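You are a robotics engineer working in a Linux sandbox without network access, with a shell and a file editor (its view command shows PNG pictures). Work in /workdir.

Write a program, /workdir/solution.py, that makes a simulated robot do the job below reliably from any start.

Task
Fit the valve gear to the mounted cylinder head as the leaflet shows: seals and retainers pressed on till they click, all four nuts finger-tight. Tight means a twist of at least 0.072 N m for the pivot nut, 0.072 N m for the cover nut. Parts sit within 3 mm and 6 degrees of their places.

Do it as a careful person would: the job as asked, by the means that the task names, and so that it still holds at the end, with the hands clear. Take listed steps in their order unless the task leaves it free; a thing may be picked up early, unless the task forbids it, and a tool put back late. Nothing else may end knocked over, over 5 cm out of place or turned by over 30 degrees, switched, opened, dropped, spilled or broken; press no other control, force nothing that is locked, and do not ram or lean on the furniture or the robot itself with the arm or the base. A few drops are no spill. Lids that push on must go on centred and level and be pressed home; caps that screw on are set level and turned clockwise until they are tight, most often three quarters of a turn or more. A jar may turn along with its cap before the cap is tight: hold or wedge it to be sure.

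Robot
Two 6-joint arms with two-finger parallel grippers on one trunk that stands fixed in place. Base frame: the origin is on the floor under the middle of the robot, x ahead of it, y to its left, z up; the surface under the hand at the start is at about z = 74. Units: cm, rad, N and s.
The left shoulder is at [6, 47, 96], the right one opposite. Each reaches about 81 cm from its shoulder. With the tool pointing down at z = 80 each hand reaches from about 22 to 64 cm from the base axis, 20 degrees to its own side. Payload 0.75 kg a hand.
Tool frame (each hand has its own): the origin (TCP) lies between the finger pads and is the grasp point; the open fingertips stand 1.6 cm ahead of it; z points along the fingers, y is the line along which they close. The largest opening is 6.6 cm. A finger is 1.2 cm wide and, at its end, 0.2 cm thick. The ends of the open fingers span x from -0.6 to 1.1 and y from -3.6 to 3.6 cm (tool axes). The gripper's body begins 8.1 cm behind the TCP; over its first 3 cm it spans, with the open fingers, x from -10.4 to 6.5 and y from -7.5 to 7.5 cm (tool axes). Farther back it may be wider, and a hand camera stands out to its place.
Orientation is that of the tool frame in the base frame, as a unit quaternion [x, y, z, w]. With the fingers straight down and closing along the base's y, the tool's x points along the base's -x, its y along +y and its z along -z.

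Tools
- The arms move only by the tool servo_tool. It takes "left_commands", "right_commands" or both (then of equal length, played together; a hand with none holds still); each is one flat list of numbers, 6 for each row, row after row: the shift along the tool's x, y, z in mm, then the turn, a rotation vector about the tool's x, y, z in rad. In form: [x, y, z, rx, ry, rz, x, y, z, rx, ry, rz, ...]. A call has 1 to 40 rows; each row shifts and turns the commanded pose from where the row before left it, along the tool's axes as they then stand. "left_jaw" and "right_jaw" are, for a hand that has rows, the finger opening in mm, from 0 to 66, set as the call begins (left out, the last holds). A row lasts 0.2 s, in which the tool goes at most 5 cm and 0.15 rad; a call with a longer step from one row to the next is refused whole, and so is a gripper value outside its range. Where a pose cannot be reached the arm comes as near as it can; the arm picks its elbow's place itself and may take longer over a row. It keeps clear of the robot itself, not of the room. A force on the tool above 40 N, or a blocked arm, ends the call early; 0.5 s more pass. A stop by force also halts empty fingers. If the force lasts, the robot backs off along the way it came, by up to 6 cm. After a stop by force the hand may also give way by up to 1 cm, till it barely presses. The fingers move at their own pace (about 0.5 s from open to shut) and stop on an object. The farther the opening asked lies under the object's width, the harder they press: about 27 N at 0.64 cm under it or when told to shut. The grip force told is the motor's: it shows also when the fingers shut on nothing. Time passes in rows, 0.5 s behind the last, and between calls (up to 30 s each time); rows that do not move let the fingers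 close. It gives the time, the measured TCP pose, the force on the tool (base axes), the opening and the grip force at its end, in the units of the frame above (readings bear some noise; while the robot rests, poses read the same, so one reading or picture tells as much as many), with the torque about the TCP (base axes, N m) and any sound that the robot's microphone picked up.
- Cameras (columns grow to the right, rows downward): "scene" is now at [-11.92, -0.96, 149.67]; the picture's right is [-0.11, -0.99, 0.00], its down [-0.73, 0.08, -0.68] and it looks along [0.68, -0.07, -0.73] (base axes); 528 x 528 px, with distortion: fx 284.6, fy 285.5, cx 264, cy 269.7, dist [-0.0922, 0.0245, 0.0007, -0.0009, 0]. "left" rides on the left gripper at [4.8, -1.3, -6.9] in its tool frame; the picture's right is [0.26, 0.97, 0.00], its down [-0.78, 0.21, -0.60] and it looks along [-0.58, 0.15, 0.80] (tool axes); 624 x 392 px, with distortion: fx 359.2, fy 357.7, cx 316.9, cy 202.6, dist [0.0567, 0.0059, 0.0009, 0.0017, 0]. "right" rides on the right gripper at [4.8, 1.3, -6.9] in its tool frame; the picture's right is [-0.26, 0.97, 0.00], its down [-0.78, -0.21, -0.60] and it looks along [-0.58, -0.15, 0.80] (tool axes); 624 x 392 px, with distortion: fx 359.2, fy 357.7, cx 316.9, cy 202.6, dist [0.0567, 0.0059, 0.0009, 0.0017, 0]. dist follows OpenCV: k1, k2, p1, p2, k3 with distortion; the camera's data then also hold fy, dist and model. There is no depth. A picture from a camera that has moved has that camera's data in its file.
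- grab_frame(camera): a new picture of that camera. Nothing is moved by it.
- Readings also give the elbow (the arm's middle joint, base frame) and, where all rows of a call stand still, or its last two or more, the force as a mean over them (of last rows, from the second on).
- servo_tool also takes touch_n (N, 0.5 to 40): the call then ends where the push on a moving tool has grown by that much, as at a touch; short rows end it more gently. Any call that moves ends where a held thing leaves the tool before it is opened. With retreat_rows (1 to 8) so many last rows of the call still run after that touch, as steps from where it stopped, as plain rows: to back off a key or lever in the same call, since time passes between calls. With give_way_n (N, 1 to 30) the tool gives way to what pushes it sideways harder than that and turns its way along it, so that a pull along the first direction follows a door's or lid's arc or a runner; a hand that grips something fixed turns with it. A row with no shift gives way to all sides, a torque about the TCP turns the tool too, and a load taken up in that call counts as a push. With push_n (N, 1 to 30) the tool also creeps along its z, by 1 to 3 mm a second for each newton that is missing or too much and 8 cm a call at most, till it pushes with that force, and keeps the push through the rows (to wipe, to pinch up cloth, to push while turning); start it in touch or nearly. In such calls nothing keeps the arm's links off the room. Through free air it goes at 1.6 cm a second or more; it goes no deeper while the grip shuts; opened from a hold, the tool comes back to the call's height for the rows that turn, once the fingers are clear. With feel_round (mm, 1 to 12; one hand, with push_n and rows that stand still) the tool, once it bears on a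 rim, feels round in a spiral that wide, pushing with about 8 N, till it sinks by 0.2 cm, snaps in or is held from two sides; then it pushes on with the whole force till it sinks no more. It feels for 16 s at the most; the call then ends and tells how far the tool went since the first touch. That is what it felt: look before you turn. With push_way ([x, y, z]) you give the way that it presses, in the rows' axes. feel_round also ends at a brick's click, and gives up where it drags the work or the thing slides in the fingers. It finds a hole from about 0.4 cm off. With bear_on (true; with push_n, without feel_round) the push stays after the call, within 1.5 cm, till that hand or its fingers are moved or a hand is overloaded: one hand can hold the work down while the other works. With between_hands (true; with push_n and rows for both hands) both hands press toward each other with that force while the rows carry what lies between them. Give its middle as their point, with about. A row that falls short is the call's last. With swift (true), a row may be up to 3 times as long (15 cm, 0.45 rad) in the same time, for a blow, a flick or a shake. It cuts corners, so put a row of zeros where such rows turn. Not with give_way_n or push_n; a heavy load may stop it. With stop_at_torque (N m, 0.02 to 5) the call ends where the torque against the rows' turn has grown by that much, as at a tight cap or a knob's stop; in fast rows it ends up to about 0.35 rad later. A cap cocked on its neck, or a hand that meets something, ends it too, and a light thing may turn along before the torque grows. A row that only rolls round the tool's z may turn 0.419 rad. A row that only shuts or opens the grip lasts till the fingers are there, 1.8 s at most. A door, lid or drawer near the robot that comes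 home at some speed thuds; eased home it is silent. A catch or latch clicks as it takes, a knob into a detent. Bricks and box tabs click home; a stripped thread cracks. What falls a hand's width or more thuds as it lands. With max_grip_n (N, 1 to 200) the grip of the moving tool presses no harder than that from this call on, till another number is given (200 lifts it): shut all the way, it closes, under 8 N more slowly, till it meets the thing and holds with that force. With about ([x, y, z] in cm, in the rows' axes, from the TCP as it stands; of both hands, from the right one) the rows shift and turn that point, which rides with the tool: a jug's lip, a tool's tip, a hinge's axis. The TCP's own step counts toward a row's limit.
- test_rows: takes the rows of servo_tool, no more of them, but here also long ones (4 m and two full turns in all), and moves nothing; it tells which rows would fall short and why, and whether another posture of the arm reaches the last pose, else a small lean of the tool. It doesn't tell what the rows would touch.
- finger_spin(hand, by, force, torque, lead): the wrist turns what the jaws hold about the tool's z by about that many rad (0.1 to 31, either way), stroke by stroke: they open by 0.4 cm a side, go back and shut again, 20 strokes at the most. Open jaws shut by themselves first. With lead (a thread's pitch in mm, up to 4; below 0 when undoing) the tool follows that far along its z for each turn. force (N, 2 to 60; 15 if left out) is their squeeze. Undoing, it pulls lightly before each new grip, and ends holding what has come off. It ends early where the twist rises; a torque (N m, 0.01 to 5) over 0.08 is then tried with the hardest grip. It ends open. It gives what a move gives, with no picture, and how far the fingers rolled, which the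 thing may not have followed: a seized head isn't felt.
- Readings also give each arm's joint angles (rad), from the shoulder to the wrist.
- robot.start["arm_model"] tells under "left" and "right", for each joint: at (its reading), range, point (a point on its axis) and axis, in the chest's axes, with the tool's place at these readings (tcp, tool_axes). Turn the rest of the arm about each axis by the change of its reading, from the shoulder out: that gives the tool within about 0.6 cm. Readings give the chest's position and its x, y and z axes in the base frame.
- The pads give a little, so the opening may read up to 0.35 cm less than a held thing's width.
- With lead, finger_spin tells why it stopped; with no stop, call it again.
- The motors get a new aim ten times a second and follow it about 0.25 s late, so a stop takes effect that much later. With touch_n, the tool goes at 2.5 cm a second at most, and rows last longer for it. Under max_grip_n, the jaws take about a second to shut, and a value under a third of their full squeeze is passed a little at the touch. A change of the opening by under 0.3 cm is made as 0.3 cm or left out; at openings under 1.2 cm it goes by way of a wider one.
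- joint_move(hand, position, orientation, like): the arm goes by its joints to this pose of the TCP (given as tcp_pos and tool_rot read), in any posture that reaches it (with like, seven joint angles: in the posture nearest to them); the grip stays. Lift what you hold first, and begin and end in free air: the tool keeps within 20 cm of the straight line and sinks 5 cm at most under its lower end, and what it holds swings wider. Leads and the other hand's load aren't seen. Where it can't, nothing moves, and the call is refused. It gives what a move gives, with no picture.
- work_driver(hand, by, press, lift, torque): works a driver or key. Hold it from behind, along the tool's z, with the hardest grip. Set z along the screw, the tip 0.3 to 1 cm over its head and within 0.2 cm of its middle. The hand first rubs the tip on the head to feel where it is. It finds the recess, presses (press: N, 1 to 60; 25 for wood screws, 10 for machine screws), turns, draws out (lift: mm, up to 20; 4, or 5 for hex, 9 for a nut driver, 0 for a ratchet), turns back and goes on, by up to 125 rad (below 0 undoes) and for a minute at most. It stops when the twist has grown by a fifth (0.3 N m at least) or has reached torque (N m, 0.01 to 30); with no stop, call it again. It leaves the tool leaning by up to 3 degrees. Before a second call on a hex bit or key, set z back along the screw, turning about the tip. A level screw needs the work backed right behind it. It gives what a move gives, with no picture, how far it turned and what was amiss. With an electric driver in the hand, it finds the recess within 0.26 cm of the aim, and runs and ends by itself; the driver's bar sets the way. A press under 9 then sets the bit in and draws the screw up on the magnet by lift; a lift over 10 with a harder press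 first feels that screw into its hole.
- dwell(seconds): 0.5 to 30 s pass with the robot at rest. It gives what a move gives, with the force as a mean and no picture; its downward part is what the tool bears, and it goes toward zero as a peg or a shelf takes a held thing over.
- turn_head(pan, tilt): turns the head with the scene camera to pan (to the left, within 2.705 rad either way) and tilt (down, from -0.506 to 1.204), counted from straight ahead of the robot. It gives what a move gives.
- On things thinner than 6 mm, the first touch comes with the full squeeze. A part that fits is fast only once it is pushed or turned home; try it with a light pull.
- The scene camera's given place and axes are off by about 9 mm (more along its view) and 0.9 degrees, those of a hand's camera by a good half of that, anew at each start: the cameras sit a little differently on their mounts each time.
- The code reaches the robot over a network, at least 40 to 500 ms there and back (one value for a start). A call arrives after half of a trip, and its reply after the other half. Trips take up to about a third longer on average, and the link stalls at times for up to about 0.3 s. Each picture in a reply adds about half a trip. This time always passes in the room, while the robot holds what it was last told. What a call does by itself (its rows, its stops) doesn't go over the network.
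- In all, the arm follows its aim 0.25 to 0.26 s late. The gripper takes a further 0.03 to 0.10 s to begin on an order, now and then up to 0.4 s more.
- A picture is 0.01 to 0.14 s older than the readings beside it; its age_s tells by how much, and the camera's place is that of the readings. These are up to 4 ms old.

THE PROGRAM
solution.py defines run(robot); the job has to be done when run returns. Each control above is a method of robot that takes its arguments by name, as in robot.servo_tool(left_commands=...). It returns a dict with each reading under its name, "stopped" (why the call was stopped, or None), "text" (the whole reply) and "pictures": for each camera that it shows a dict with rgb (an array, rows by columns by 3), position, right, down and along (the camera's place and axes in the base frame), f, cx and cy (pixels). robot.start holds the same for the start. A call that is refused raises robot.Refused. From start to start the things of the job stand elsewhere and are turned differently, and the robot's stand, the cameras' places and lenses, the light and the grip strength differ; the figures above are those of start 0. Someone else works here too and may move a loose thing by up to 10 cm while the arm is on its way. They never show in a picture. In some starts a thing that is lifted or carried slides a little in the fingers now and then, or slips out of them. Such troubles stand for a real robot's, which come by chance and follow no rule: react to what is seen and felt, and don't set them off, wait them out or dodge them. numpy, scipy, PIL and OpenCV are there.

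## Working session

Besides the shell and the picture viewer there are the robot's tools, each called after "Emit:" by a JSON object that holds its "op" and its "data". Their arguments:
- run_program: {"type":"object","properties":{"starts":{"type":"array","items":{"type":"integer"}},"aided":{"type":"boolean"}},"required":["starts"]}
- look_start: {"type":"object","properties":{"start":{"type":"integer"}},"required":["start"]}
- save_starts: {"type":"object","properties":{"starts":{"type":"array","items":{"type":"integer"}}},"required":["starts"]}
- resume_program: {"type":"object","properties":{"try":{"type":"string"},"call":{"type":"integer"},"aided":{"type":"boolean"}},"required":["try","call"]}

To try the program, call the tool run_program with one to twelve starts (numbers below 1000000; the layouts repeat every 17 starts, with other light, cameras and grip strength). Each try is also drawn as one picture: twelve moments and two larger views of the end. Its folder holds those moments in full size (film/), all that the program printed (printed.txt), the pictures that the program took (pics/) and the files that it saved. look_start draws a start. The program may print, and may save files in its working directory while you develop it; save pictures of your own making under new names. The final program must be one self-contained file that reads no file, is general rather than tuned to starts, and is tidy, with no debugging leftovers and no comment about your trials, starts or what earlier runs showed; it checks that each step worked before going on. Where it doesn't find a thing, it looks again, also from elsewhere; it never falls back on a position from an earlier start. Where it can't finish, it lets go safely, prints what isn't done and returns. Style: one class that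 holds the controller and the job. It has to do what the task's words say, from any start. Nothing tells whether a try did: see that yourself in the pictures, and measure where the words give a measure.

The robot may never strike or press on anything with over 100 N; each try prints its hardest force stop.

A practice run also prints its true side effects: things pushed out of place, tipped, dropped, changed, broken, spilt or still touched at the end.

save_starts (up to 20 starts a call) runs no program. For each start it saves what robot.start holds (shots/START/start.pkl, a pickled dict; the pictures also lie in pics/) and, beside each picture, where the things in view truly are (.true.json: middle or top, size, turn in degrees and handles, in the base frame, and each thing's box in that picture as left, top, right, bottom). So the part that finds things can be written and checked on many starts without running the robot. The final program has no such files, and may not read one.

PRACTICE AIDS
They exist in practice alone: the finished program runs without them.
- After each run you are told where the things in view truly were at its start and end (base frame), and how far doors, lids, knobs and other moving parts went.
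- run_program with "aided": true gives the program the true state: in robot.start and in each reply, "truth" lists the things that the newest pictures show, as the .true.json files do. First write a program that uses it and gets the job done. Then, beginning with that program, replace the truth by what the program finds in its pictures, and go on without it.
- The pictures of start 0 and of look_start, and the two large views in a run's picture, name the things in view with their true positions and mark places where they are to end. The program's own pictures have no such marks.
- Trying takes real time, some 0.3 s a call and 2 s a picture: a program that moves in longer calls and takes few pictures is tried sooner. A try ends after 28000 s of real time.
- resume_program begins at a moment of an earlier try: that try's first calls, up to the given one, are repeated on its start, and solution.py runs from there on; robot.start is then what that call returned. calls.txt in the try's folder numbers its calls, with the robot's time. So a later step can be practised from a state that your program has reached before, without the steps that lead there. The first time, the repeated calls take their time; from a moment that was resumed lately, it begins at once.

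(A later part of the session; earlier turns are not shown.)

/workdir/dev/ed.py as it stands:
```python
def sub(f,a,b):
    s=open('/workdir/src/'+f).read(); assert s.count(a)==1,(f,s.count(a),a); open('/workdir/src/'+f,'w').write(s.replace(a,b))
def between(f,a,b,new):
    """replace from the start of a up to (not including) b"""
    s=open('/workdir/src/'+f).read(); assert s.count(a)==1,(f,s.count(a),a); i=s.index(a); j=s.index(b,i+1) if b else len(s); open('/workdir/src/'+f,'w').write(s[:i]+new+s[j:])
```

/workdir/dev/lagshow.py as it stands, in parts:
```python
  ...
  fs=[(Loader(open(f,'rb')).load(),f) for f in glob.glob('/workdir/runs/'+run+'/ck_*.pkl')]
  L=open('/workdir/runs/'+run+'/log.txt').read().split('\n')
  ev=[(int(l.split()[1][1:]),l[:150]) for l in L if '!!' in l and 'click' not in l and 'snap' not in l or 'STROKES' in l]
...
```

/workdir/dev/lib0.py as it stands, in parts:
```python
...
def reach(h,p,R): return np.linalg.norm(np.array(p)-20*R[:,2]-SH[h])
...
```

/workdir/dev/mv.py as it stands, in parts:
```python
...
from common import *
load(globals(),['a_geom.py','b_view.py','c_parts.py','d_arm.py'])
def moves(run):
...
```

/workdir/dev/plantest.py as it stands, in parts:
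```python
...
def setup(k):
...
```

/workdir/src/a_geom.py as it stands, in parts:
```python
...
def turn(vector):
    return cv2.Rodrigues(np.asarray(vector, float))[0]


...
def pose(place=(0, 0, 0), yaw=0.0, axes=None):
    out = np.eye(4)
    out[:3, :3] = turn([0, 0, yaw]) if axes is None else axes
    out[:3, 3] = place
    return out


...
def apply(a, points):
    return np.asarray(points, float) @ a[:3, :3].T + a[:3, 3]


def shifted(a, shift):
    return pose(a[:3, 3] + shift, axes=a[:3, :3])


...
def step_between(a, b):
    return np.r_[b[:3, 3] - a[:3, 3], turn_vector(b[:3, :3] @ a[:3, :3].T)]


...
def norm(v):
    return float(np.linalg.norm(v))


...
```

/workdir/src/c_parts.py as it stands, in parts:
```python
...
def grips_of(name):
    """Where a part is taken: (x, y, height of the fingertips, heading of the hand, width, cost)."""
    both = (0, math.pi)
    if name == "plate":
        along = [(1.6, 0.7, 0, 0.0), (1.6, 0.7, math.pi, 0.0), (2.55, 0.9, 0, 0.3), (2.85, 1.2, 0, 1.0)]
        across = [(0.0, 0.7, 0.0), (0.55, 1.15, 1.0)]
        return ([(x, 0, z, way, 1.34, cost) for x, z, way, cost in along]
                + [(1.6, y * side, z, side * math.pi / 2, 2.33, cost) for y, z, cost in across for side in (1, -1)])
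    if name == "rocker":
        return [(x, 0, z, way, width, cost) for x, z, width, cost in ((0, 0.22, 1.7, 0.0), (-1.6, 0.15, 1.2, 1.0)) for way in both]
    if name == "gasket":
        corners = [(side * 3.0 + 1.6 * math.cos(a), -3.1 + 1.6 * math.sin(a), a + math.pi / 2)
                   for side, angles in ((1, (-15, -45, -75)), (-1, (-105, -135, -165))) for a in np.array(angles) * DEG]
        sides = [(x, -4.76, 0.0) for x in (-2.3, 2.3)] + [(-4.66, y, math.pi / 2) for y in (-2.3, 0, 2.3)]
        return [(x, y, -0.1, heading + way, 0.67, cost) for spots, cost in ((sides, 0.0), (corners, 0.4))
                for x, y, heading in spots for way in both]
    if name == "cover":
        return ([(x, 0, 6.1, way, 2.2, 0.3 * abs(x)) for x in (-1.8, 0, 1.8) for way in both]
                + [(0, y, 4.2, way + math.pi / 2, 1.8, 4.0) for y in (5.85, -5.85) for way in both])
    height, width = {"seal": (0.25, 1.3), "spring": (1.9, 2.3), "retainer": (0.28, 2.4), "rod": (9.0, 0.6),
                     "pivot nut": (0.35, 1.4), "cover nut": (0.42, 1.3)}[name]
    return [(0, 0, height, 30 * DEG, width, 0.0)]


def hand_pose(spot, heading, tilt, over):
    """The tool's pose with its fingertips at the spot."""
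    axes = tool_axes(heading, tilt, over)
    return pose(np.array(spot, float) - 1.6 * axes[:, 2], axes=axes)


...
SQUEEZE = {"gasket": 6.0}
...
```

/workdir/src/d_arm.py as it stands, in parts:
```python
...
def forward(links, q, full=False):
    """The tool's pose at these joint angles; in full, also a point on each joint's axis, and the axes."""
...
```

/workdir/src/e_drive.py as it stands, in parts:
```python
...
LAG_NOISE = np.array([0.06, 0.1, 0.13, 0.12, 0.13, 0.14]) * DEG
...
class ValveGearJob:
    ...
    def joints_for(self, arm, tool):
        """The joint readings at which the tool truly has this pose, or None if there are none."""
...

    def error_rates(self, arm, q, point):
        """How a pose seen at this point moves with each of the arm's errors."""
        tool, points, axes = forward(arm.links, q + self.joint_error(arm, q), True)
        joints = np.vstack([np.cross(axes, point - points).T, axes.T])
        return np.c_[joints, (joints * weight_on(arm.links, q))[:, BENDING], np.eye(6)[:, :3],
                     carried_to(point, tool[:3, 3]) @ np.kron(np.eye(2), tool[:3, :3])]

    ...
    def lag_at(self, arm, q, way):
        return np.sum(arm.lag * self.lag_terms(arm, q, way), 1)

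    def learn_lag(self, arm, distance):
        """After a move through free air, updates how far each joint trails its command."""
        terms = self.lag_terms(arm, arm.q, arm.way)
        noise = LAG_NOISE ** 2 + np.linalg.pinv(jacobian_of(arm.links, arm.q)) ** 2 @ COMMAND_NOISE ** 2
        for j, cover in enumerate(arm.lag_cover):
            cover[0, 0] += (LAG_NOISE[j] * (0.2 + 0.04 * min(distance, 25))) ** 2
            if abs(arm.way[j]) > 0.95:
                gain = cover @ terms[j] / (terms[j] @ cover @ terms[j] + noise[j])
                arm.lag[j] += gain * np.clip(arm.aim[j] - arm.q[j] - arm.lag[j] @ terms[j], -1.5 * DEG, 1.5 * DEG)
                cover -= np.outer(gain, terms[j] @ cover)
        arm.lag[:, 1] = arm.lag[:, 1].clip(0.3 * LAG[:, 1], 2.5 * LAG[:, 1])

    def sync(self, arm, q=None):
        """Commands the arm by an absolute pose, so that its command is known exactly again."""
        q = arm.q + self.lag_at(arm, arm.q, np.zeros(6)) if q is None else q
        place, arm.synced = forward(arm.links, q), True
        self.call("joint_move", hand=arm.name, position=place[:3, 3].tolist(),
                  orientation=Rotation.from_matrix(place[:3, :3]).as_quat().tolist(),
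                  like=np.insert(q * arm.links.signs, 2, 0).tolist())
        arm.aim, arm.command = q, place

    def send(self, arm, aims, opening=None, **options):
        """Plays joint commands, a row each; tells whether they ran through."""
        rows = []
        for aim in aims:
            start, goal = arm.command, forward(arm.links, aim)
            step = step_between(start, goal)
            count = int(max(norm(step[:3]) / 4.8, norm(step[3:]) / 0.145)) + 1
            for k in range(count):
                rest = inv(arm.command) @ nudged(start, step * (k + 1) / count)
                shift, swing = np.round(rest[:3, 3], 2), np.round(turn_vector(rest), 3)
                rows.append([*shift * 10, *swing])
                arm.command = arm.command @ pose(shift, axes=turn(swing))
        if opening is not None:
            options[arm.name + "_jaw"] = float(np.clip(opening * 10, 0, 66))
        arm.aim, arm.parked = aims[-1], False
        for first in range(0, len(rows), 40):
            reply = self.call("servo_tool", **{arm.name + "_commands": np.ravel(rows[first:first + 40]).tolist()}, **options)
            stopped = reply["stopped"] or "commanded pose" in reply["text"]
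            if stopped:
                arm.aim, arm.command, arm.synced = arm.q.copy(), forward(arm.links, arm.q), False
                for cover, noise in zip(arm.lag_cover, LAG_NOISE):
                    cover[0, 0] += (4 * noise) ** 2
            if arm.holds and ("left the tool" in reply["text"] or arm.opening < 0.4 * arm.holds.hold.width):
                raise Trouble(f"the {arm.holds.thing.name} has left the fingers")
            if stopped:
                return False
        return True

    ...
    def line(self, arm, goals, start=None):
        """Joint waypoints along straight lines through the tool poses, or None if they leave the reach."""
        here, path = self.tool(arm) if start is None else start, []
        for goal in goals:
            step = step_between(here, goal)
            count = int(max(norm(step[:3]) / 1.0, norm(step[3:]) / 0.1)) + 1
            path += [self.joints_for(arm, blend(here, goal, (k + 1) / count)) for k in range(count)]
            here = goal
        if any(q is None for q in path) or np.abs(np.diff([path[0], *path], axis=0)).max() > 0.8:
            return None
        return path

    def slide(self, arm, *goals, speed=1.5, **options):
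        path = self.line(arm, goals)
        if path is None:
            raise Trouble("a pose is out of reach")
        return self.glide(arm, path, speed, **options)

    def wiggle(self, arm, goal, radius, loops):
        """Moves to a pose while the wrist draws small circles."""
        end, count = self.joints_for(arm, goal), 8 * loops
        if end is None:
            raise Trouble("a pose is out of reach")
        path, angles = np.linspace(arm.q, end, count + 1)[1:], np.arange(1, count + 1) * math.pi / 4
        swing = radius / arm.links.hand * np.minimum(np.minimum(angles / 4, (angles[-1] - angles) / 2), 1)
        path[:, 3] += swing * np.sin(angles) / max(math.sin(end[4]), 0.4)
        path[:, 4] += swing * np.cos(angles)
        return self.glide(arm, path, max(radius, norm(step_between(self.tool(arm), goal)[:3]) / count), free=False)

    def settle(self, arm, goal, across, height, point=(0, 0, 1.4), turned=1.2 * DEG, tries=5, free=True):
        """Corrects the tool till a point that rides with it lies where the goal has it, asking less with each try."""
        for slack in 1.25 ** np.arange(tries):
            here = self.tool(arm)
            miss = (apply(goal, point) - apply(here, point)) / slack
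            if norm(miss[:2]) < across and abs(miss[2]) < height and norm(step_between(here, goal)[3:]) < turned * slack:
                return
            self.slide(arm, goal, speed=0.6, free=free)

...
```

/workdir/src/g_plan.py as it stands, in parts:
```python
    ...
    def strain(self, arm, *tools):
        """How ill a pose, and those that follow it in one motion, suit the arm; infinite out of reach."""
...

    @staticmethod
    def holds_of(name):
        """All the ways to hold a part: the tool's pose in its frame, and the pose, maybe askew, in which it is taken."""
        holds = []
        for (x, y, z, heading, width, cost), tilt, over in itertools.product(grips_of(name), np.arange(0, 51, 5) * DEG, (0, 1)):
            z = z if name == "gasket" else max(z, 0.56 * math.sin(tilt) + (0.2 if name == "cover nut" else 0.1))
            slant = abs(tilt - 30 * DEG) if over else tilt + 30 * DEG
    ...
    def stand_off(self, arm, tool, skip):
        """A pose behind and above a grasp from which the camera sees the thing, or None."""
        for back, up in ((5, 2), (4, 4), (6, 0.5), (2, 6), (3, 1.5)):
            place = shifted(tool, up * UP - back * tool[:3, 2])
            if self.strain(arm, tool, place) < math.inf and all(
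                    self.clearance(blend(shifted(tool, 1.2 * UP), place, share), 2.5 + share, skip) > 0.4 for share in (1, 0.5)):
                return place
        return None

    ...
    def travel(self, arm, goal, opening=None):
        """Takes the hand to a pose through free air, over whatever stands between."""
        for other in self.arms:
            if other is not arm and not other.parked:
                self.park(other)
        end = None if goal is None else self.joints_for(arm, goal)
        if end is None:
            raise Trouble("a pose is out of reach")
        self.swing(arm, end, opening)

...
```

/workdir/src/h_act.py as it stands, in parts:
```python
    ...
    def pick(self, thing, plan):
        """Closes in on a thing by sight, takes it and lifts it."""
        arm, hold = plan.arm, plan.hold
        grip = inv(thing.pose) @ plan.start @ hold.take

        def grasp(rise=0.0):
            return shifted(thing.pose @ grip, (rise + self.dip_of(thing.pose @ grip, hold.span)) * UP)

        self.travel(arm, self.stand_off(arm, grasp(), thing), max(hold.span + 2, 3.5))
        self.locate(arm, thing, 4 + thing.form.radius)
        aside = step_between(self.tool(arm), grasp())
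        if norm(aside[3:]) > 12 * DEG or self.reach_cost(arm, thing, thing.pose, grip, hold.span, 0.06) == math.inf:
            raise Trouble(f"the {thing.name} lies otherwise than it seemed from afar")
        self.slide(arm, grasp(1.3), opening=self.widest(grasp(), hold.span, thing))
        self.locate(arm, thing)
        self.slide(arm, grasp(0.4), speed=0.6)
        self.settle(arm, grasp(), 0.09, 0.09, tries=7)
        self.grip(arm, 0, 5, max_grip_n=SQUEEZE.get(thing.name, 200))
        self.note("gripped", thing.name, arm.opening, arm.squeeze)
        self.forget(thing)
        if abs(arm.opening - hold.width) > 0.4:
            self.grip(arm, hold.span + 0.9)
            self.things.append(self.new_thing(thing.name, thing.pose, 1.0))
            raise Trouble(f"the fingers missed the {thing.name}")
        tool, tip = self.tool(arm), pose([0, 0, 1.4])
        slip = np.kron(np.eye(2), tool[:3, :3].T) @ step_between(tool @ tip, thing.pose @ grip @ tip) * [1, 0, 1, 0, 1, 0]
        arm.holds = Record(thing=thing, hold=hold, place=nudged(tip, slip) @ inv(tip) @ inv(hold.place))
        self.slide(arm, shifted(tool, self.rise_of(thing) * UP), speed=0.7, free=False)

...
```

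```bash
cd /workdir; cat dev/plantest.py; cat dev/hard1.py; cat dev/mont.py; du -sh runs; df -h /workdir | tail -1
```

```text
exec(open('/workdir/dev/devjob.py').read())
def truth_of(k):
    T={}
    for f in glob.glob(f'/workdir/shots/{k}/pics/*.true.json'):
        d=json.load(open(f)); T.update({str(t['centre']):t for t in (d if isinstance(d,list) else d.get('things',d))})
    for r in glob.glob('/workdir/runs/01[46]_start*'):
        if int(r.split('start')[1])%17==k:
            for f in sorted(glob.glob(r+'/v*.pkl'))[:8 if '014' in r else 99]: T.update({str(t['centre']):t for t in Loader(open(f,'rb')).load()['truth']})
    return list(T.values())
def setup(k):
    J=ValveGearJob(Record(start=pickle.load(open(f'/workdir/shots/{k}/start.pkl','rb')))); J.note=lambda *a:None
    R=truth_of(k); T=[from_truth(t) for t in R if t['name'] in NAME]; rods=[p[:3,3] for n,p in T if n=='rod']; c=np.mean(rods,0); c[2]=74
    if len(rods)==1: c[1]=round((c[1]-22-2)/5)*5+24
    J.head=J.new_thing('head',pose(c+[9.5,-22,0])); J.things=[J.head,J.new_thing('stand',pose(c)),J.new_thing('sticks',J.head.pose@pose([3.1,-20.5,0]))]+[J.new_thing(n,p) for n,p in T]
    view=view_of(J.robot.start['pictures']['scene'],False); f=fit(view,head_form(),J.head.pose,[1.5,1.5,1,.02,.02,.02],reach=8); view.pose=J.head.pose@inv(f.pose)@view.pose
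    b=J.spot_in_scene(view,"leaflet",[J.head.pose@pose([x,y,0],yaw*DEG) for x in(22,30) for y in(-12,0,12) for yaw in range(-20,21,4)],[2,2,.3,.01,.01,.1],24)
    J.things.append(J.new_thing('leaflet',b.pose))
    for t in J.things:
        if t.name=='rod': t.base=J.things[1]
    return J
if __name__=='__main__':
  for k in map(int,sys.argv[1:]):
    J=setup(k); print('== layout',k,J.head.pose[:2,3],len(J.things)-4,'parts'); T0=time.time()
    for step in [assembly()]:
        for spot in step:
            c=[t for t in J.things if t.name==spot.name and t.seat is None]
            if not c: t=J.new_thing(spot.name,J.head.pose@spot.place); t.seat=spot; J.things.append(t); continue
            thing=max(c,key=lambda t:t.pose[1,3]*np.sign(spot.place[1,3])); out=''; t0=time.time(); at=thing.pose[:2,3]-J.head.pose[:2,3]; worst=0
            for leg in range(3):
                p=J.plan_carry(thing,spot)
                if p is None: out+=' NONE yaw %d'%np.degrees(yaw_of(thing.pose)); worst=99; break
                over=(p.hold.place[2,0]>0); tl=np.pi-lean_of(p.hold.place); hd=lambda P:round(np.degrees(bearing((P@p.hold.place)[:3,0]*(1 if over else -1)))); worst=max(worst,p.cost-2.5*(not p.final))
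                out+=' [%s t%d %s c%.1f at%s h%d>%d'%(p.arm.name[0],round(tl/DEG),'AB'[int(over)]+' skew'*(p.hold.span>p.hold.width),p.cost,apply(p.hold.place,[0,0,1.6])[:2].round(1),hd(p.start),hd(p.end))
                if p.final: out+=' drop %.1f]'%(J.depth_for(p.end,p.hold.place,p.hold.width,spot,thing)[0]-spot.place[2,3]); break
                out+=' STAGE]'; thing.pose=p.end; thing.base=None
            thing.pose=J.head.pose@spot.place; thing.seat=spot
            spot.part=thing
            try:
                if spot.name in PRESSED: J.note=lambda *a:notes.append(a); notes=[]; J.shunned.clear(); J.plan_press(spot); out+=' PRESS %s h%d t%d c%.1f'%notes[0][1:]; worst=max(worst,notes[0][-1]+2); J.shunned.clear()
                if 'nut' in spot.name: p=J.plan_strokes(spot,1.35); out+=' STROKES %s t%d %s %d'%(p.arm.name[0],round(p.tilt/DEG),'AB'[p.over],round((p.first-p.last)/DEG)); worst=max(worst,p.tilt/DEG/8)
            except Trouble as e: out+=str(e); worst=99
            if worst>4.5 or time.time()-t0>20: print('  %-9s %4.1fs'%(spot.name,time.time()-t0),at.round(1),out)
    print('  total %.0f s'%(time.time()-T0))
exec(open('/workdir/dev/plantest.py').read().split("if __name__")[0])
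CASES=[(1,'rocker',11.1),(4,'retainer',11.4),(7,'pivot nut',9.4),(8,'rocker',9),(14,'rocker',-.8),(14,'pivot nut',7.9),(14,'cover nut',8.7),(15,'cover nut',10)]
def case(k,name,x):
    J=setup(k); return J,min([t for t in J.things if t.name==name],key=lambda t:abs(t.pose[0,3]-J.head.pose[0,3]-x))
if __name__=='__main__':
  for k,name,x in CASES[int(sys.argv[1])::2]:
    J,thing=case(k,name,x)
    if k==1: print(vars(J.arms[0].links))
    print('==',k,name,thing.pose[:2,3],'head',J.head.pose[:2,3],'yaw',round(yaw_of(thing.pose)/DEG),'near',[(t.name,(t.pose-J.head.pose)[:2,3].round(1)) for t in J.things if t is not thing and t.name!='head' and norm((t.pose-thing.pose)[:2,3])<5+t.form.radius])
    print('  bare takers',len(J.takers(thing,J.ways_for(thing),3)))
    for label,opening,rolls,z in (('grasp',grips_of(name)[0][4]+.9,(0,),.5),('roll10',grips_of(name)[0][4]+.9,(-10,10),.5),('roll20',grips_of(name)[0][4]+.9,(-20,20),.6),('shut',0,(-90,-60,-30,0,30,60,90),1.0)):
        rows=[]
        for arm,hd,tilt,over,roll in itertools.product(J.arms,range(-150,151,10),range(0,71,5),(0,1),rolls):
            ax=tool_axes(hd*DEG,tilt*DEG,over)@about_z(roll*DEG); tool=pose(thing.pose[:3,3]+z*UP-1.6*ax[:,2],axes=ax)
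            s=J.strain(arm,tool)
            if s<99:
                g=J.clearance(tool,opening,thing,limit=1)
                if g>.1: rows.append((round(s+3*(1-g),1),arm.name[0],hd,tilt,'AB'[over],roll,round(float(s),1),round(float(g),2)))
        print('  ',label,len(rows),[r[1:] for r in sorted(rows)[:4]])
import sys,cv2,numpy as np,os
# usage: mont.py out cols scale rot files...
out,cols,sc,rot=sys.argv[1],int(sys.argv[2]),float(sys.argv[3]),int(sys.argv[4])
ims=[]
for f in sys.argv[5:]:
    im=cv2.imread(f)
    if rot: im=im[::-1,::-1].copy()
    im=cv2.resize(im,None,fx=sc,fy=sc,interpolation=cv2.INTER_CUBIC if sc>1 else cv2.INTER_AREA)
    cv2.putText(im,os.path.basename(f)[:-4],(5,15),0,.5,(0,255,255),1); ims.append(im)
H=max(i.shape[0] for i in ims);W=max(i.shape[1] for i in ims)
ims=[cv2.copyMakeBorder(i,0,H-i.shape[0],0,W-i.shape[1],0) for i in ims]
while len(ims)%cols: ims.append(ims[0]*0)
cv2.imwrite(out,np.vstack([np.hstack(ims[i:i+cols]) for i in range(0,len(ims),cols)]))
7.4G	runs
/dev/vda        252G  8.8G   73G  11% /
```

```bash
cd /workdir; grep -H "TROUBLE" runs/0{2[0-9],1[5-9]}*/log.txt | grep -E "no longer|left the f|otherwise|missed the|not on its|does not show" | sed 's/runs\///; s/\/log.txt//' | awk '{k=$1; sub(/:.*/,"",k); $1=""; n[k]++; if(n[k]<4) print k,$0}' | cut -c1-110 | head -70; ls runs | tr '\n' ' '
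```

```text
023_start23  #321 TROUBLE the retainer is no longer where it was
023_start29  #264 TROUBLE the plate is no longer where it was
028_start36  #682 TROUBLE the pivot nut is no longer where it was
028_start36  #688 TROUBLE the pivot nut is no longer where it was
028_start36  #694 TROUBLE the pivot nut is no longer where it was
028_start37  #121 TROUBLE the seal is no longer where it was
028_start37  #395 TROUBLE the fingers missed the rocker
028_start37  #399 TROUBLE the rocker lies otherwise than it seemed from afar
028_start39  #659 TROUBLE the gasket has left the fingers
028_start39  #672 TROUBLE the gasket has left the fingers
028_start39  #685 TROUBLE the fingers missed the gasket
028_start43  #722 TROUBLE the pivot nut lies otherwise than it seemed from afar
028_start43  #996 TROUBLE the cover is no longer where it was
028_start44  #1005 TROUBLE the gasket lies otherwise than it seemed from afar
028_start47  #391 TROUBLE the rocker has left the fingers
028_start47  #398 TROUBLE the rocker is no longer where it was
028_start47  #403 TROUBLE the rocker is no longer where it was
028_start51  #213 TROUBLE the retainer is no longer where it was
028_start51  #729 TROUBLE the cover is no longer where it was
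028_start51  #734 TROUBLE the cover lies otherwise than it seemed from afar
019_start19  #203 TROUBLE the fingers missed the retainer
019_start19  #207 TROUBLE the retainer lies otherwise than it seemed from afar
019_start20  #145 TROUBLE the spring is no longer where it was
019_start20  #425 TROUBLE the rocker lies otherwise than it seemed from afar
019_start20  #438 TROUBLE the fingers missed the rocker
019_start22  #104 TROUBLE the fingers missed the seal
019_start22  #771 TROUBLE the fingers missed the gasket
019_start22  #782 TROUBLE the fingers missed the gasket
019_start23  #333 TROUBLE the fingers missed the retainer
019_start23  #581 TROUBLE the pivot nut has left the fingers
019_start23  #897 TROUBLE the gasket lies otherwise than it seemed from afar
019_start28  #463 TROUBLE the pivot nut has left the fingers
019_start28  #811 TROUBLE the fingers missed the gasket
019_start28  #850 TROUBLE the cover has left the fingers
019_start29  #888 TROUBLE the gasket has left the fingers
019_start30  #524 TROUBLE the pivot nut is no longer where it was
019_start34  #193 TROUBLE the retainer has left the fingers
019_start34  #208 TROUBLE the fingers missed the retainer
019_start34  #220 TROUBLE the fingers missed the retainer
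002_start1 003_start0 004_start0 005_start0 006_start0 006_start2 007_start0 008_start0 009_start0 010_start0 011_start0 012_start0 013_start0 014_start0 014_start1 014_start10 014_start3 014_start5 014_start8 015_start0 016_start1 016_start12 016_start14 016_start2 016_start21 016_start26 016_start3 016_start7 017_start12 018_start12 019_start19 019_start20 019_start22 019_start23 019_start28 019_start29 019_start30 019_start34 020_start29 021_start30 022_start30 023_start19 023_start23 023_start29 023_start30 024_start23 025_start29 026_start29 027_start4 028_start36 028_start37 028_start39 028_start43 028_start44 028_start47 028_start50 028_start51 
```

```bash
cd /workdir; for r in 019_start23 019_start28 019_start29 019_start34 028_start47; do echo == $r; grep -B5 -A1 "has left the fingers" runs/$r/log.txt | cut -c1-220 | head -8; done; ls runs/019_start34 | grep -v "^v[0-9]" | head -30; cat dev/common.py
```

```text
== 019_start23
964 #575   v128 pivot nut score 0.78 len 63 sur 0.6 mm [-0.1  0.2 -0.5] deg [0.1 0.1 0. ]
964 #575   v128 head score 0.82 len 227 sur 0.5 mm [-0.  -0.  -0.1] deg [-0.1  0.2  0.1]
973 #579     on mm [ 0.1 -0.1] z 13.76 deg [ 0.  -0.3 -0. ] F [ 2. -0. 10.] w 1.31
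977 #580     turned mm [ 0.1 -0.2] z 13.72 deg [ -0.1  -0.3 -59.6] F [-1. -1.  1.] w 1.31
977 #581   !! servo_tool ['stopped in row 6 (left hand): the held thing left the tool; the commanded pose is now the measured one']
979 #581 TROUBLE the pivot nut has left the fingers
979 #581 CHECKPOINT t03 call 581
--
== 019_start28
989 #453   v102 pivot nut score 0.85 len 72 sur 0.3 mm [ 0.1 -0.  -0.2] deg [-0.   0.1 -0.1]
989 #453   v102 head score 0.77 len 374 sur 0.9 mm [ 0.5 -0.3  0.1] deg [ 0.  0. -0.]
1005 #461     on mm [-0.5  0.4] z 13.71 deg [ 0.2  0.3 -0.1] F [ 2. -2. 11.] w 1.32
1008 #462     turned mm [-0.4  0.1] z 13.7 deg [  0.    0.4 -59.8] F [-0.  1. 11.] w 1.32
1008 #463   !! servo_tool ['stopped in row 6 (left hand): the held thing left the tool; the commanded pose is now the measured one']
1011 #463 TROUBLE the pivot nut has left the fingers
1011 #463 CHECKPOINT t01 call 463
--
== 019_start29
1785 #884     down mm [0.8 0.4] z 14.22 deg [ 0.3 -0.1 -0.1] F [-1. -2.  1.] w 0.57
1787 #885     down mm [-0.1 -0.5] z 12.94 deg [ 0.1 -0.2 -0. ] F [1. 1. 2.] w 0.57
1788 #886     down mm [ 0.3 -0.1] z 11.74 deg [-0.   0.2 -0. ] F [0. 0. 2.] w 0.57
1790 #887     down mm [1.  0.8] z 10.79 deg [ 0.4 -0.1 -0.1] F [2. 4. 4.] w 0.6
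1790 #888   !! servo_tool ['stopped in row 4 (right hand): the held thing left the tool; the commanded pose is now the measured one']
1792 #888 TROUBLE the gasket has left the fingers
1792 #888 CHECKPOINT t03 call 888
== 019_start34
434 #186   v53 retainer score 0.79 len 72 sur 1.2 mm [ 1.2  0.4 -2.3] deg [-2.5 -2.5 -0.1]
434 #186   v53 head score 0.77 len 191 sur 1.1 mm [-0.2  0.9 -0. ] deg [ 0.3 -0.1  0. ]
436 #188   v54 retainer score 0.68 len 98 sur 1.1 mm [ 0.3 -0.3 -2. ] deg [-0.7 -0.5  0.2]
441 #191 gripped retainer 2.26 26.9
443 #193   !! servo_tool ['stopped in row 5 (left hand): the held thing left the tool; the commanded pose is now the measured one']
445 #193 TROUBLE the retainer has left the fingers
445 #193 CHECKPOINT t01 call 193
--
== 028_start47
770 #379 PLAN rocker [29.67 -7.82] left t10 B c0.7 at[0. 0.] h-120>0 
778 #382   v95 rocker score 0.69 len 143 sur 2.4 mm [-0.5 -0.1 -3.4] deg [-0.1  0.9  0.7]
780 #384   v96 rocker score 0.61 len 240 sur 2.7 mm [ 0.8 -0.  -1.7] deg [ 0.9  0.2 -0.9]
787 #390 gripped rocker 1.6 24.9
787 #391   !! servo_tool ['stopped in row 5 (left hand): the held thing left the tool; the commanded pose is now the measured one']
789 #391 TROUBLE the rocker has left the fingers
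789 #391 CHECKPOINT t01 call 391
calls.txt
ck_00.pkl
ck_01.pkl
ck_02.pkl
ck_03.pkl
ck_04.pkl
ck_05.pkl
ck_06.pkl
ck_07.pkl
ck_08.pkl
ck_09.pkl
ck_10.pkl
ck_11.pkl
ck_12.pkl
ck_13.pkl
ck_14.pkl
ck_t01.pkl
ck_t02.pkl
ck_t03.pkl
ck_t04.pkl
ck_t05.pkl
ck_t06.pkl
ck_t07.pkl
ck_t08.pkl
ck_t09.pkl
ck_t10.pkl
ck_t11.pkl
ck_t12.pkl
ck_t13.pkl
ck_t14.pkl
import sys,glob,pickle,json
import numpy as np
np.set_printoptions(precision=2,suppress=True,linewidth=200)
def load(g,files):
    for f in files: exec(compile(open('/workdir/src/'+f).read(),'/workdir/src/'+f,'exec'),g)
def shots_of(run): return pickle.load(open(glob.glob(f'/workdir/runs/{run}*')[0]+'/log.pkl','rb'))
def tile(ims,cols,out):
    import cv2
    H=max(i.shape[0] for i in ims);W=max(i.shape[1] for i in ims)
    ims=[cv2.copyMakeBorder(i,0,H-i.shape[0],0,W-i.shape[1],0) for i in ims]
    while len(ims)%cols: ims.append(ims[0]*0)
    cv2.imwrite(out,np.vstack([np.hstack(ims[i:i+cols]) for i in range(0,len(ims),cols)]))
def draw(view,pix,sc=2,box=None,label='',gamma=1):
    import cv2
    if box is None: box=(0,0,*view.size)
    x0,y0,x1,y1=[int(v) for v in box]; x0=max(x0,0);y0=max(y0,0)
    im=((view.rgb[y0:y1,x0:x1,::-1]/255)**gamma*255).astype(np.uint8); im=cv2.resize(im,None,fx=sc,fy=sc,interpolation=cv2.INTER_CUBIC)
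    cols=[(0,0,255),(0,200,0),(255,0,0),(255,0,255),(0,200,255)]
    for k,P in enumerate(pix):
        for u,v in P:
            a,b=int(round((u-x0+.5)*sc-.5)),int(round((v-y0+.5)*sc-.5))
            if 0<=a<im.shape[1]-1 and 0<=b<im.shape[0]-1: im[b:b+(2 if sc>2.5 else 1),a:a+(2 if sc>2.5 else 1)]=cols[k%5]
    cv2.putText(im,label,(4,14),0,.45,(0,255,255),1)
    return im
```

```bash
cd /workdir; mkdir -p dev/old/src28 && cp src/*.py dev/old/src28/; cat > dev/e1.py <<'EOF'
import sys; sys.path.insert(0,'dev')
from ed import *
f='e_drive.py'
sub(f,'''    def error_rates(self''','''    def joints_near(self, arm, tool):
        """Like joints_for, but leans the tool a little about its fingertips where that brings it within reach."""
        tip = apply(tool, [0, 0, 1.6])
        for angle in np.arange(0, 7, 1.5) * DEG:
            for axis in np.vstack([np.eye(3), -np.eye(3)]):
                swing = turn(axis * angle)
                q = self.joints_for(arm, pose(tip - swing @ tip, axes=swing) @ tool)
                if q is not None:
                    return q
        return None

    def error_rates(self''')
sub(f,'''    def learn_lag(self''','''    def resting_aim(self, arm):
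        """The joint commands under which the arm stays where it is."""
        return arm.q + self.lag_at(arm, arm.q, np.zeros(6))

    def learn_lag(self''')
sub(f,'''        q = arm.q + self.lag_at(arm, arm.q, np.zeros(6)) if q is None else q''','''        q = self.resting_aim(arm) if q is None else q''')
sub(f,'''                arm.aim, arm.command, arm.synced = arm.q.copy(), forward(arm.links, arm.q), False
''','''                arm.aim, arm.synced = self.resting_aim(arm), False
                arm.command = forward(arm.links, arm.aim)
''')
sub(f,'''path += [self.joints_for(arm, blend''','''path += [self.joints_near(arm, blend''')
sub(f,'''        end, count = self.joints_for(arm, goal), 8 * loops''','''        end, count = self.joints_near(arm, goal), 8 * loops''')
between(f,'''        for slack in 1.25''',None,'''        for count in range(tries):
            here, slack = self.tool(arm), 1.25 ** count
            miss = (apply(goal, point) - apply(here, point)) / slack
            if norm(miss[:2]) < across and abs(miss[2]) < height and norm(step_between(here, goal)[3:]) < turned * slack:
                return
            end = self.joints_near(arm, goal)
            if count and norm(miss) > 0.25 and end is not None:
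                arm.lag[:, 0] += 0.7 * (end - arm.q).clip(-1.5 * DEG, 1.5 * DEG)
                self.doubt_lag(arm)
            self.slide(arm, goal, speed=0.6, free=free)

    def grip(self, arm, opening, rows=3, **options):
        """Sets the fingers while the arm stays where it is."""
        return self.send(arm, [self.resting_aim(arm)] * rows, opening, **options)

    def shut(self, arm, force):
        """Closes the fingers with this force, and waits till they stand still."""
        for _ in range(8):
            was = arm.opening
            self.grip(arm, 0, 4, max_grip_n=force)
            if was - arm.opening < 0.03:
                break
''')
sub(f,'''                for cover, noise in zip(arm.lag_cover, LAG_NOISE):
                    cover[0, 0] += (4 * noise) ** 2
''','''                self.doubt_lag(arm)
''')
sub(f,'''    def learn_lag(self''','''    @staticmethod
    def doubt_lag(arm):
        for cover, noise in zip(arm.lag_cover, LAG_NOISE):
            cover[0, 0] += (4 * noise) ** 2

    def learn_lag(self''')
sub('h_act.py','''        self.grip(arm, 0, 5, max_grip_n=SQUEEZE.get(thing.name, 200))''','''        self.shut(arm, SQUEEZE.get(thing.name, 200))''')
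sub('g_plan.py','''        end = None if goal is None else self.joints_for(arm, goal)''','''        end = None if goal is None else self.joints_near(arm, goal)''')
sub('g_plan.py','''        for back, up in ((5, 2), (4, 4), (6, 0.5), (2, 6), (3, 1.5)):
            place = shifted(tool, up * UP - back * tool[:3, 2])
            if self.strain(arm, tool, place) < math.inf and all(
''','''        for back, up in ((5, 2), (4, 4), (6, 0.5), (2, 6), (3, 1.5), (1.5, 3.5)):
            place = shifted(tool, up * UP - back * tool[:3, 2])
            _, down, along = apply(inv(place @ arm.mount), apply(tool, [0, 0, 1.6]))
            if abs(down) < 0.4 * along and self.strain(arm, tool, place) < math.inf and all(
''')
sub('c_parts.py','''        return ([(x, 0, 6.1, way, 2.2, 0.3 * abs(x)) for x in (-1.8, 0, 1.8) for way in both]
                + [(0, y, 4.2, way + math.pi / 2, 1.8, 4.0) for y in (5.85, -5.85) for way in both])
''','''        return [(x, 0, 6.1, way, 2.2, 0.3 * abs(x)) for x in (-1.8, 0, 1.8) for way in both]
''')
sub('c_parts.py','''        return [(x, 0, z, way, width, cost) for x, z, width, cost in ((0, 0.22, 1.7, 0.0), (-1.6, 0.15, 1.2, 1.0)) for way in both]
''','''        return [(0, 0, 0.22, way, 1.7, 0.0) for way in both]
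''')
EOF
python3 dev/e1.py; cat > dev/t.py <<'EOF'
exec(open('/workdir/dev/plantest.py').read().split("if __name__")[0])
J=setup(0); arm=J.arms[0]
for over in (0,1):
  for tilt in (0,20,35,50):
    tool=hand_pose([40,10,75],0,tilt*DEG,over); o=[]
    for back, up in ((5, 2), (4, 4), (6, 0.5), (2, 6), (3, 1.5), (1.5, 3.5),(0,1.3)):
        place=shifted(tool, up * UP - back * tool[:3, 2]); l=apply(inv(place @ arm.mount), apply(tool, [0, 0, 1.6])); o.append(round(l[1]/l[2],2))
    print('AB'[over],tilt,np.array(o))
EOF
export OMP_NUM_THREADS=1; python3 dev/t.py; (python3 dev/plantest.py 0 1 2 3 4 5 6 7 8 > /tmp/p1.txt 2>&1 &  python3 dev/plantest.py 9 10 11 12 13 14 15 16 > /tmp/p2.txt 2>&1; wait); cat /tmp/p1.txt /tmp/p2.txt | cut -c1-210
```

```text
A 0 [0.34 0.36 0.33 0.36 0.28 0.3  0.17]
A 20 [0.38 0.45 0.34 0.49 0.32 0.38 0.21]
A 35 [0.41 0.5  0.35 0.59 0.34 0.43 0.23]
A 50 [0.43 0.56 0.35 0.69 0.35 0.48 0.24]
B 0 [0.34 0.36 0.33 0.36 0.28 0.3  0.17]
B 20 [0.3  0.28 0.32 0.24 0.24 0.21 0.13]
B 35 [0.26 0.22 0.31 0.15 0.22 0.15 0.1 ]
B 50 [0.23 0.16 0.3  0.06 0.19 0.09 0.07]
== layout 0 [45. -3.] 17 parts
  total 39 s
== layout 1 [50. 22.] 17 parts
  rocker     0.0s [11.1 -1.1]  NONE yaw 68
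  total 42 s
== layout 2 [55.  2.] 17 parts
  plate      5.6s [-12.1 -33.3]  [r t0 B c11.7 at[1.6 0. ] h-168>-75 STAGE] [l t40 A c9.2 at[2.8 0. ] h-75>0 drop 2.4]
  pivot nut  0.7s [-20.9  20.8]  [l t30 A c2.2 at[0. 0.] h97>-10 drop 0.8] STROKES r t45 A 60
  pivot nut  2.2s [ 0.4 12.8]  [l t35 A c4.7 at[0. 0.] h-23>-10 drop 0.8] STROKES l t40 A 60
  total 23 s
== layout 3 [55.  7.] 17 parts
  gasket     1.2s [  2.9 -15.9]  [r t40 B c5.6 at[-4.7 -2.3] h92>90 drop 1.7]
  total 20 s
== layout 4 [50.  7.] 19 parts
  retainer   1.7s [11.4 -2.2]  NONE yaw -111 PRESS left h345 t10 c0.4
  total 26 s
== layout 5 [45. -8.] 17 parts
  cover      1.0s [ 6.  29.9]  NONE yaw -172
  total 42 s
== layout 6 [50. 22.] 16 parts
  total 31 s
== layout 7 [50. -8.] 17 parts
  pivot nut  1.5s [ 9.4 -1.3]  NONE yaw 134 STROKES r t20 A 120
  total 31 s
== layout 8 [50.  2.] 17 parts
  rocker     0.1s [ 9.  -3.1]  NONE yaw 71
  total 27 s
== layout 9 [55. -3.] 17 parts
  plate      2.8s [ -7.8 -35.2]  [r t40 A c8.3 at[2.8 0. ] h97>0 drop 2.4]
  total 26 s
== layout 10 [55. -8.] 17 parts
  cover      2.1s [ 9.4 23.8]  [l t35 A skew c8.7 at[1.8 0. ] h-97>-60 STAGE] [r t30 B c1.2 at[0. 0.] h120>0 drop 0.2]
  total 27 s
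== layout 11 [45.  2.] 16 parts
  pivot nut  4.2s [-2.2 -9. ]  [r t30 A c4.6 at[0. 0.] h45>70 drop 0.8] STROKES l t15 A 60
  total 32 s
== layout 12 [45.  2.] 17 parts
  total 35 s
== layout 13 [50.  7.] 16 parts
  rocker     0.0s [ 12.6 -23.7]  NONE yaw 96
  gasket     3.2s [  3.5 -19.4]  [r t25 B c5.0 at[-4.7 -2.3] h88>90 drop 1.8]
  total 20 s
== layout 14 [ 50. -18.] 17 parts
  rocker     0.8s [-0.8 -8.6]  NONE yaw -6
  pivot nut  2.6s [7.9 3.9]  NONE yaw -75 STROKES r t0 A 120
  cover nut  1.7s [ 8.7 11.1]  NONE yaw -1 STROKES r t0 A 120
  total 45 s
== layout 15 [50. 22.] 16 parts
  cover nut  2.7s [10.  -7.8]  NONE yaw 25 STROKES l t0 A 120
  total 36 s
== layout 16 [55. -3.] 16 parts
  plate      3.2s [-18.5 -14.6]  [r t40 A c8.3 at[2.8 0. ] h-30>0 drop 2.4]
  total 24 s
```

```bash
cd /workdir; for f in src/*.py; do diff -q $f dev/old/src28/$(basename $f); done; grep -n "def joints_near\|def shut\|def resting_aim\|def doubt_lag" src/e_drive.py; grep -n "self\.head\b" src/g_plan.py src/h_act.py src/j_job.py | cut -c1-150
```

```text
Files src/c_parts.py and dev/old/src28/c_parts.py differ
Files src/e_drive.py and dev/old/src28/e_drive.py differ
Files src/g_plan.py and dev/old/src28/g_plan.py differ
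Files src/h_act.py and dev/old/src28/h_act.py differ
96:    def joints_near(self, arm, tool):
124:    def resting_aim(self, arm):
129:    def doubt_lag(arm):
256:    def shut(self, arm, force):
src/g_plan.py:159:        ends, ways = self.turns_of(self.head.pose @ spot.place, spot.period), self.ways_for(thing)
src/g_plan.py:208:            place = apply(self.head.pose, [x, y, 0]) * [1, 1, 0] + TABLE * UP
src/g_plan.py:224:            tools = [pressing_pose(spot, self.head.pose, axes, z) for z in (spot.place[2, 3], spot.entry + 1.2)]
src/g_plan.py:244:            headings = bearing(self.head.pose[:3, 3] - arm.links.shoulder) + np.arange(120, -121, -10) * DEG
src/g_plan.py:245:            tools = [stroke_pose(spot, self.head.pose, spot.place[2, 3], heading, tilt, over) for heading in headings]
src/h_act.py:91:        found = self.sight(view, self.head, 0.3)
src/h_act.py:93:        return found.pose if found else self.head.pose
src/h_act.py:147:        spot.part = self.new_thing(spot.name, self.head.pose @ offset)
src/h_act.py:148:        spot.part.seat, spot.part.base, spot.part.offset = spot, self.head, offset
src/h_act.py:174:        held.head, held.seated = self.head.pose, inv(self.head.pose) @ end
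src/h_act.py:184:        lowest = self.depth_for(self.head.pose @ held.seated, inv(held.place), held.hold.width - 0.2, spot)[0]
src/h_act.py:207:        self.travel(arm, pressing_pose(spot, self.head.pose, axes, spot.entry + 1.2), 2.6)
src/h_act.py:258:        arm, head, z, trim, misses = plan.arm, self.head.pose, nut.offset[2, 3], 0.0, 0
src/j_job.py:52:                offset = inv(self.head.pose) @ self.tool(arm) @ held.place
src/j_job.py:59:                arm.holds, self.lost_at = None, apply(self.head.pose, offset[:3, 3])
```

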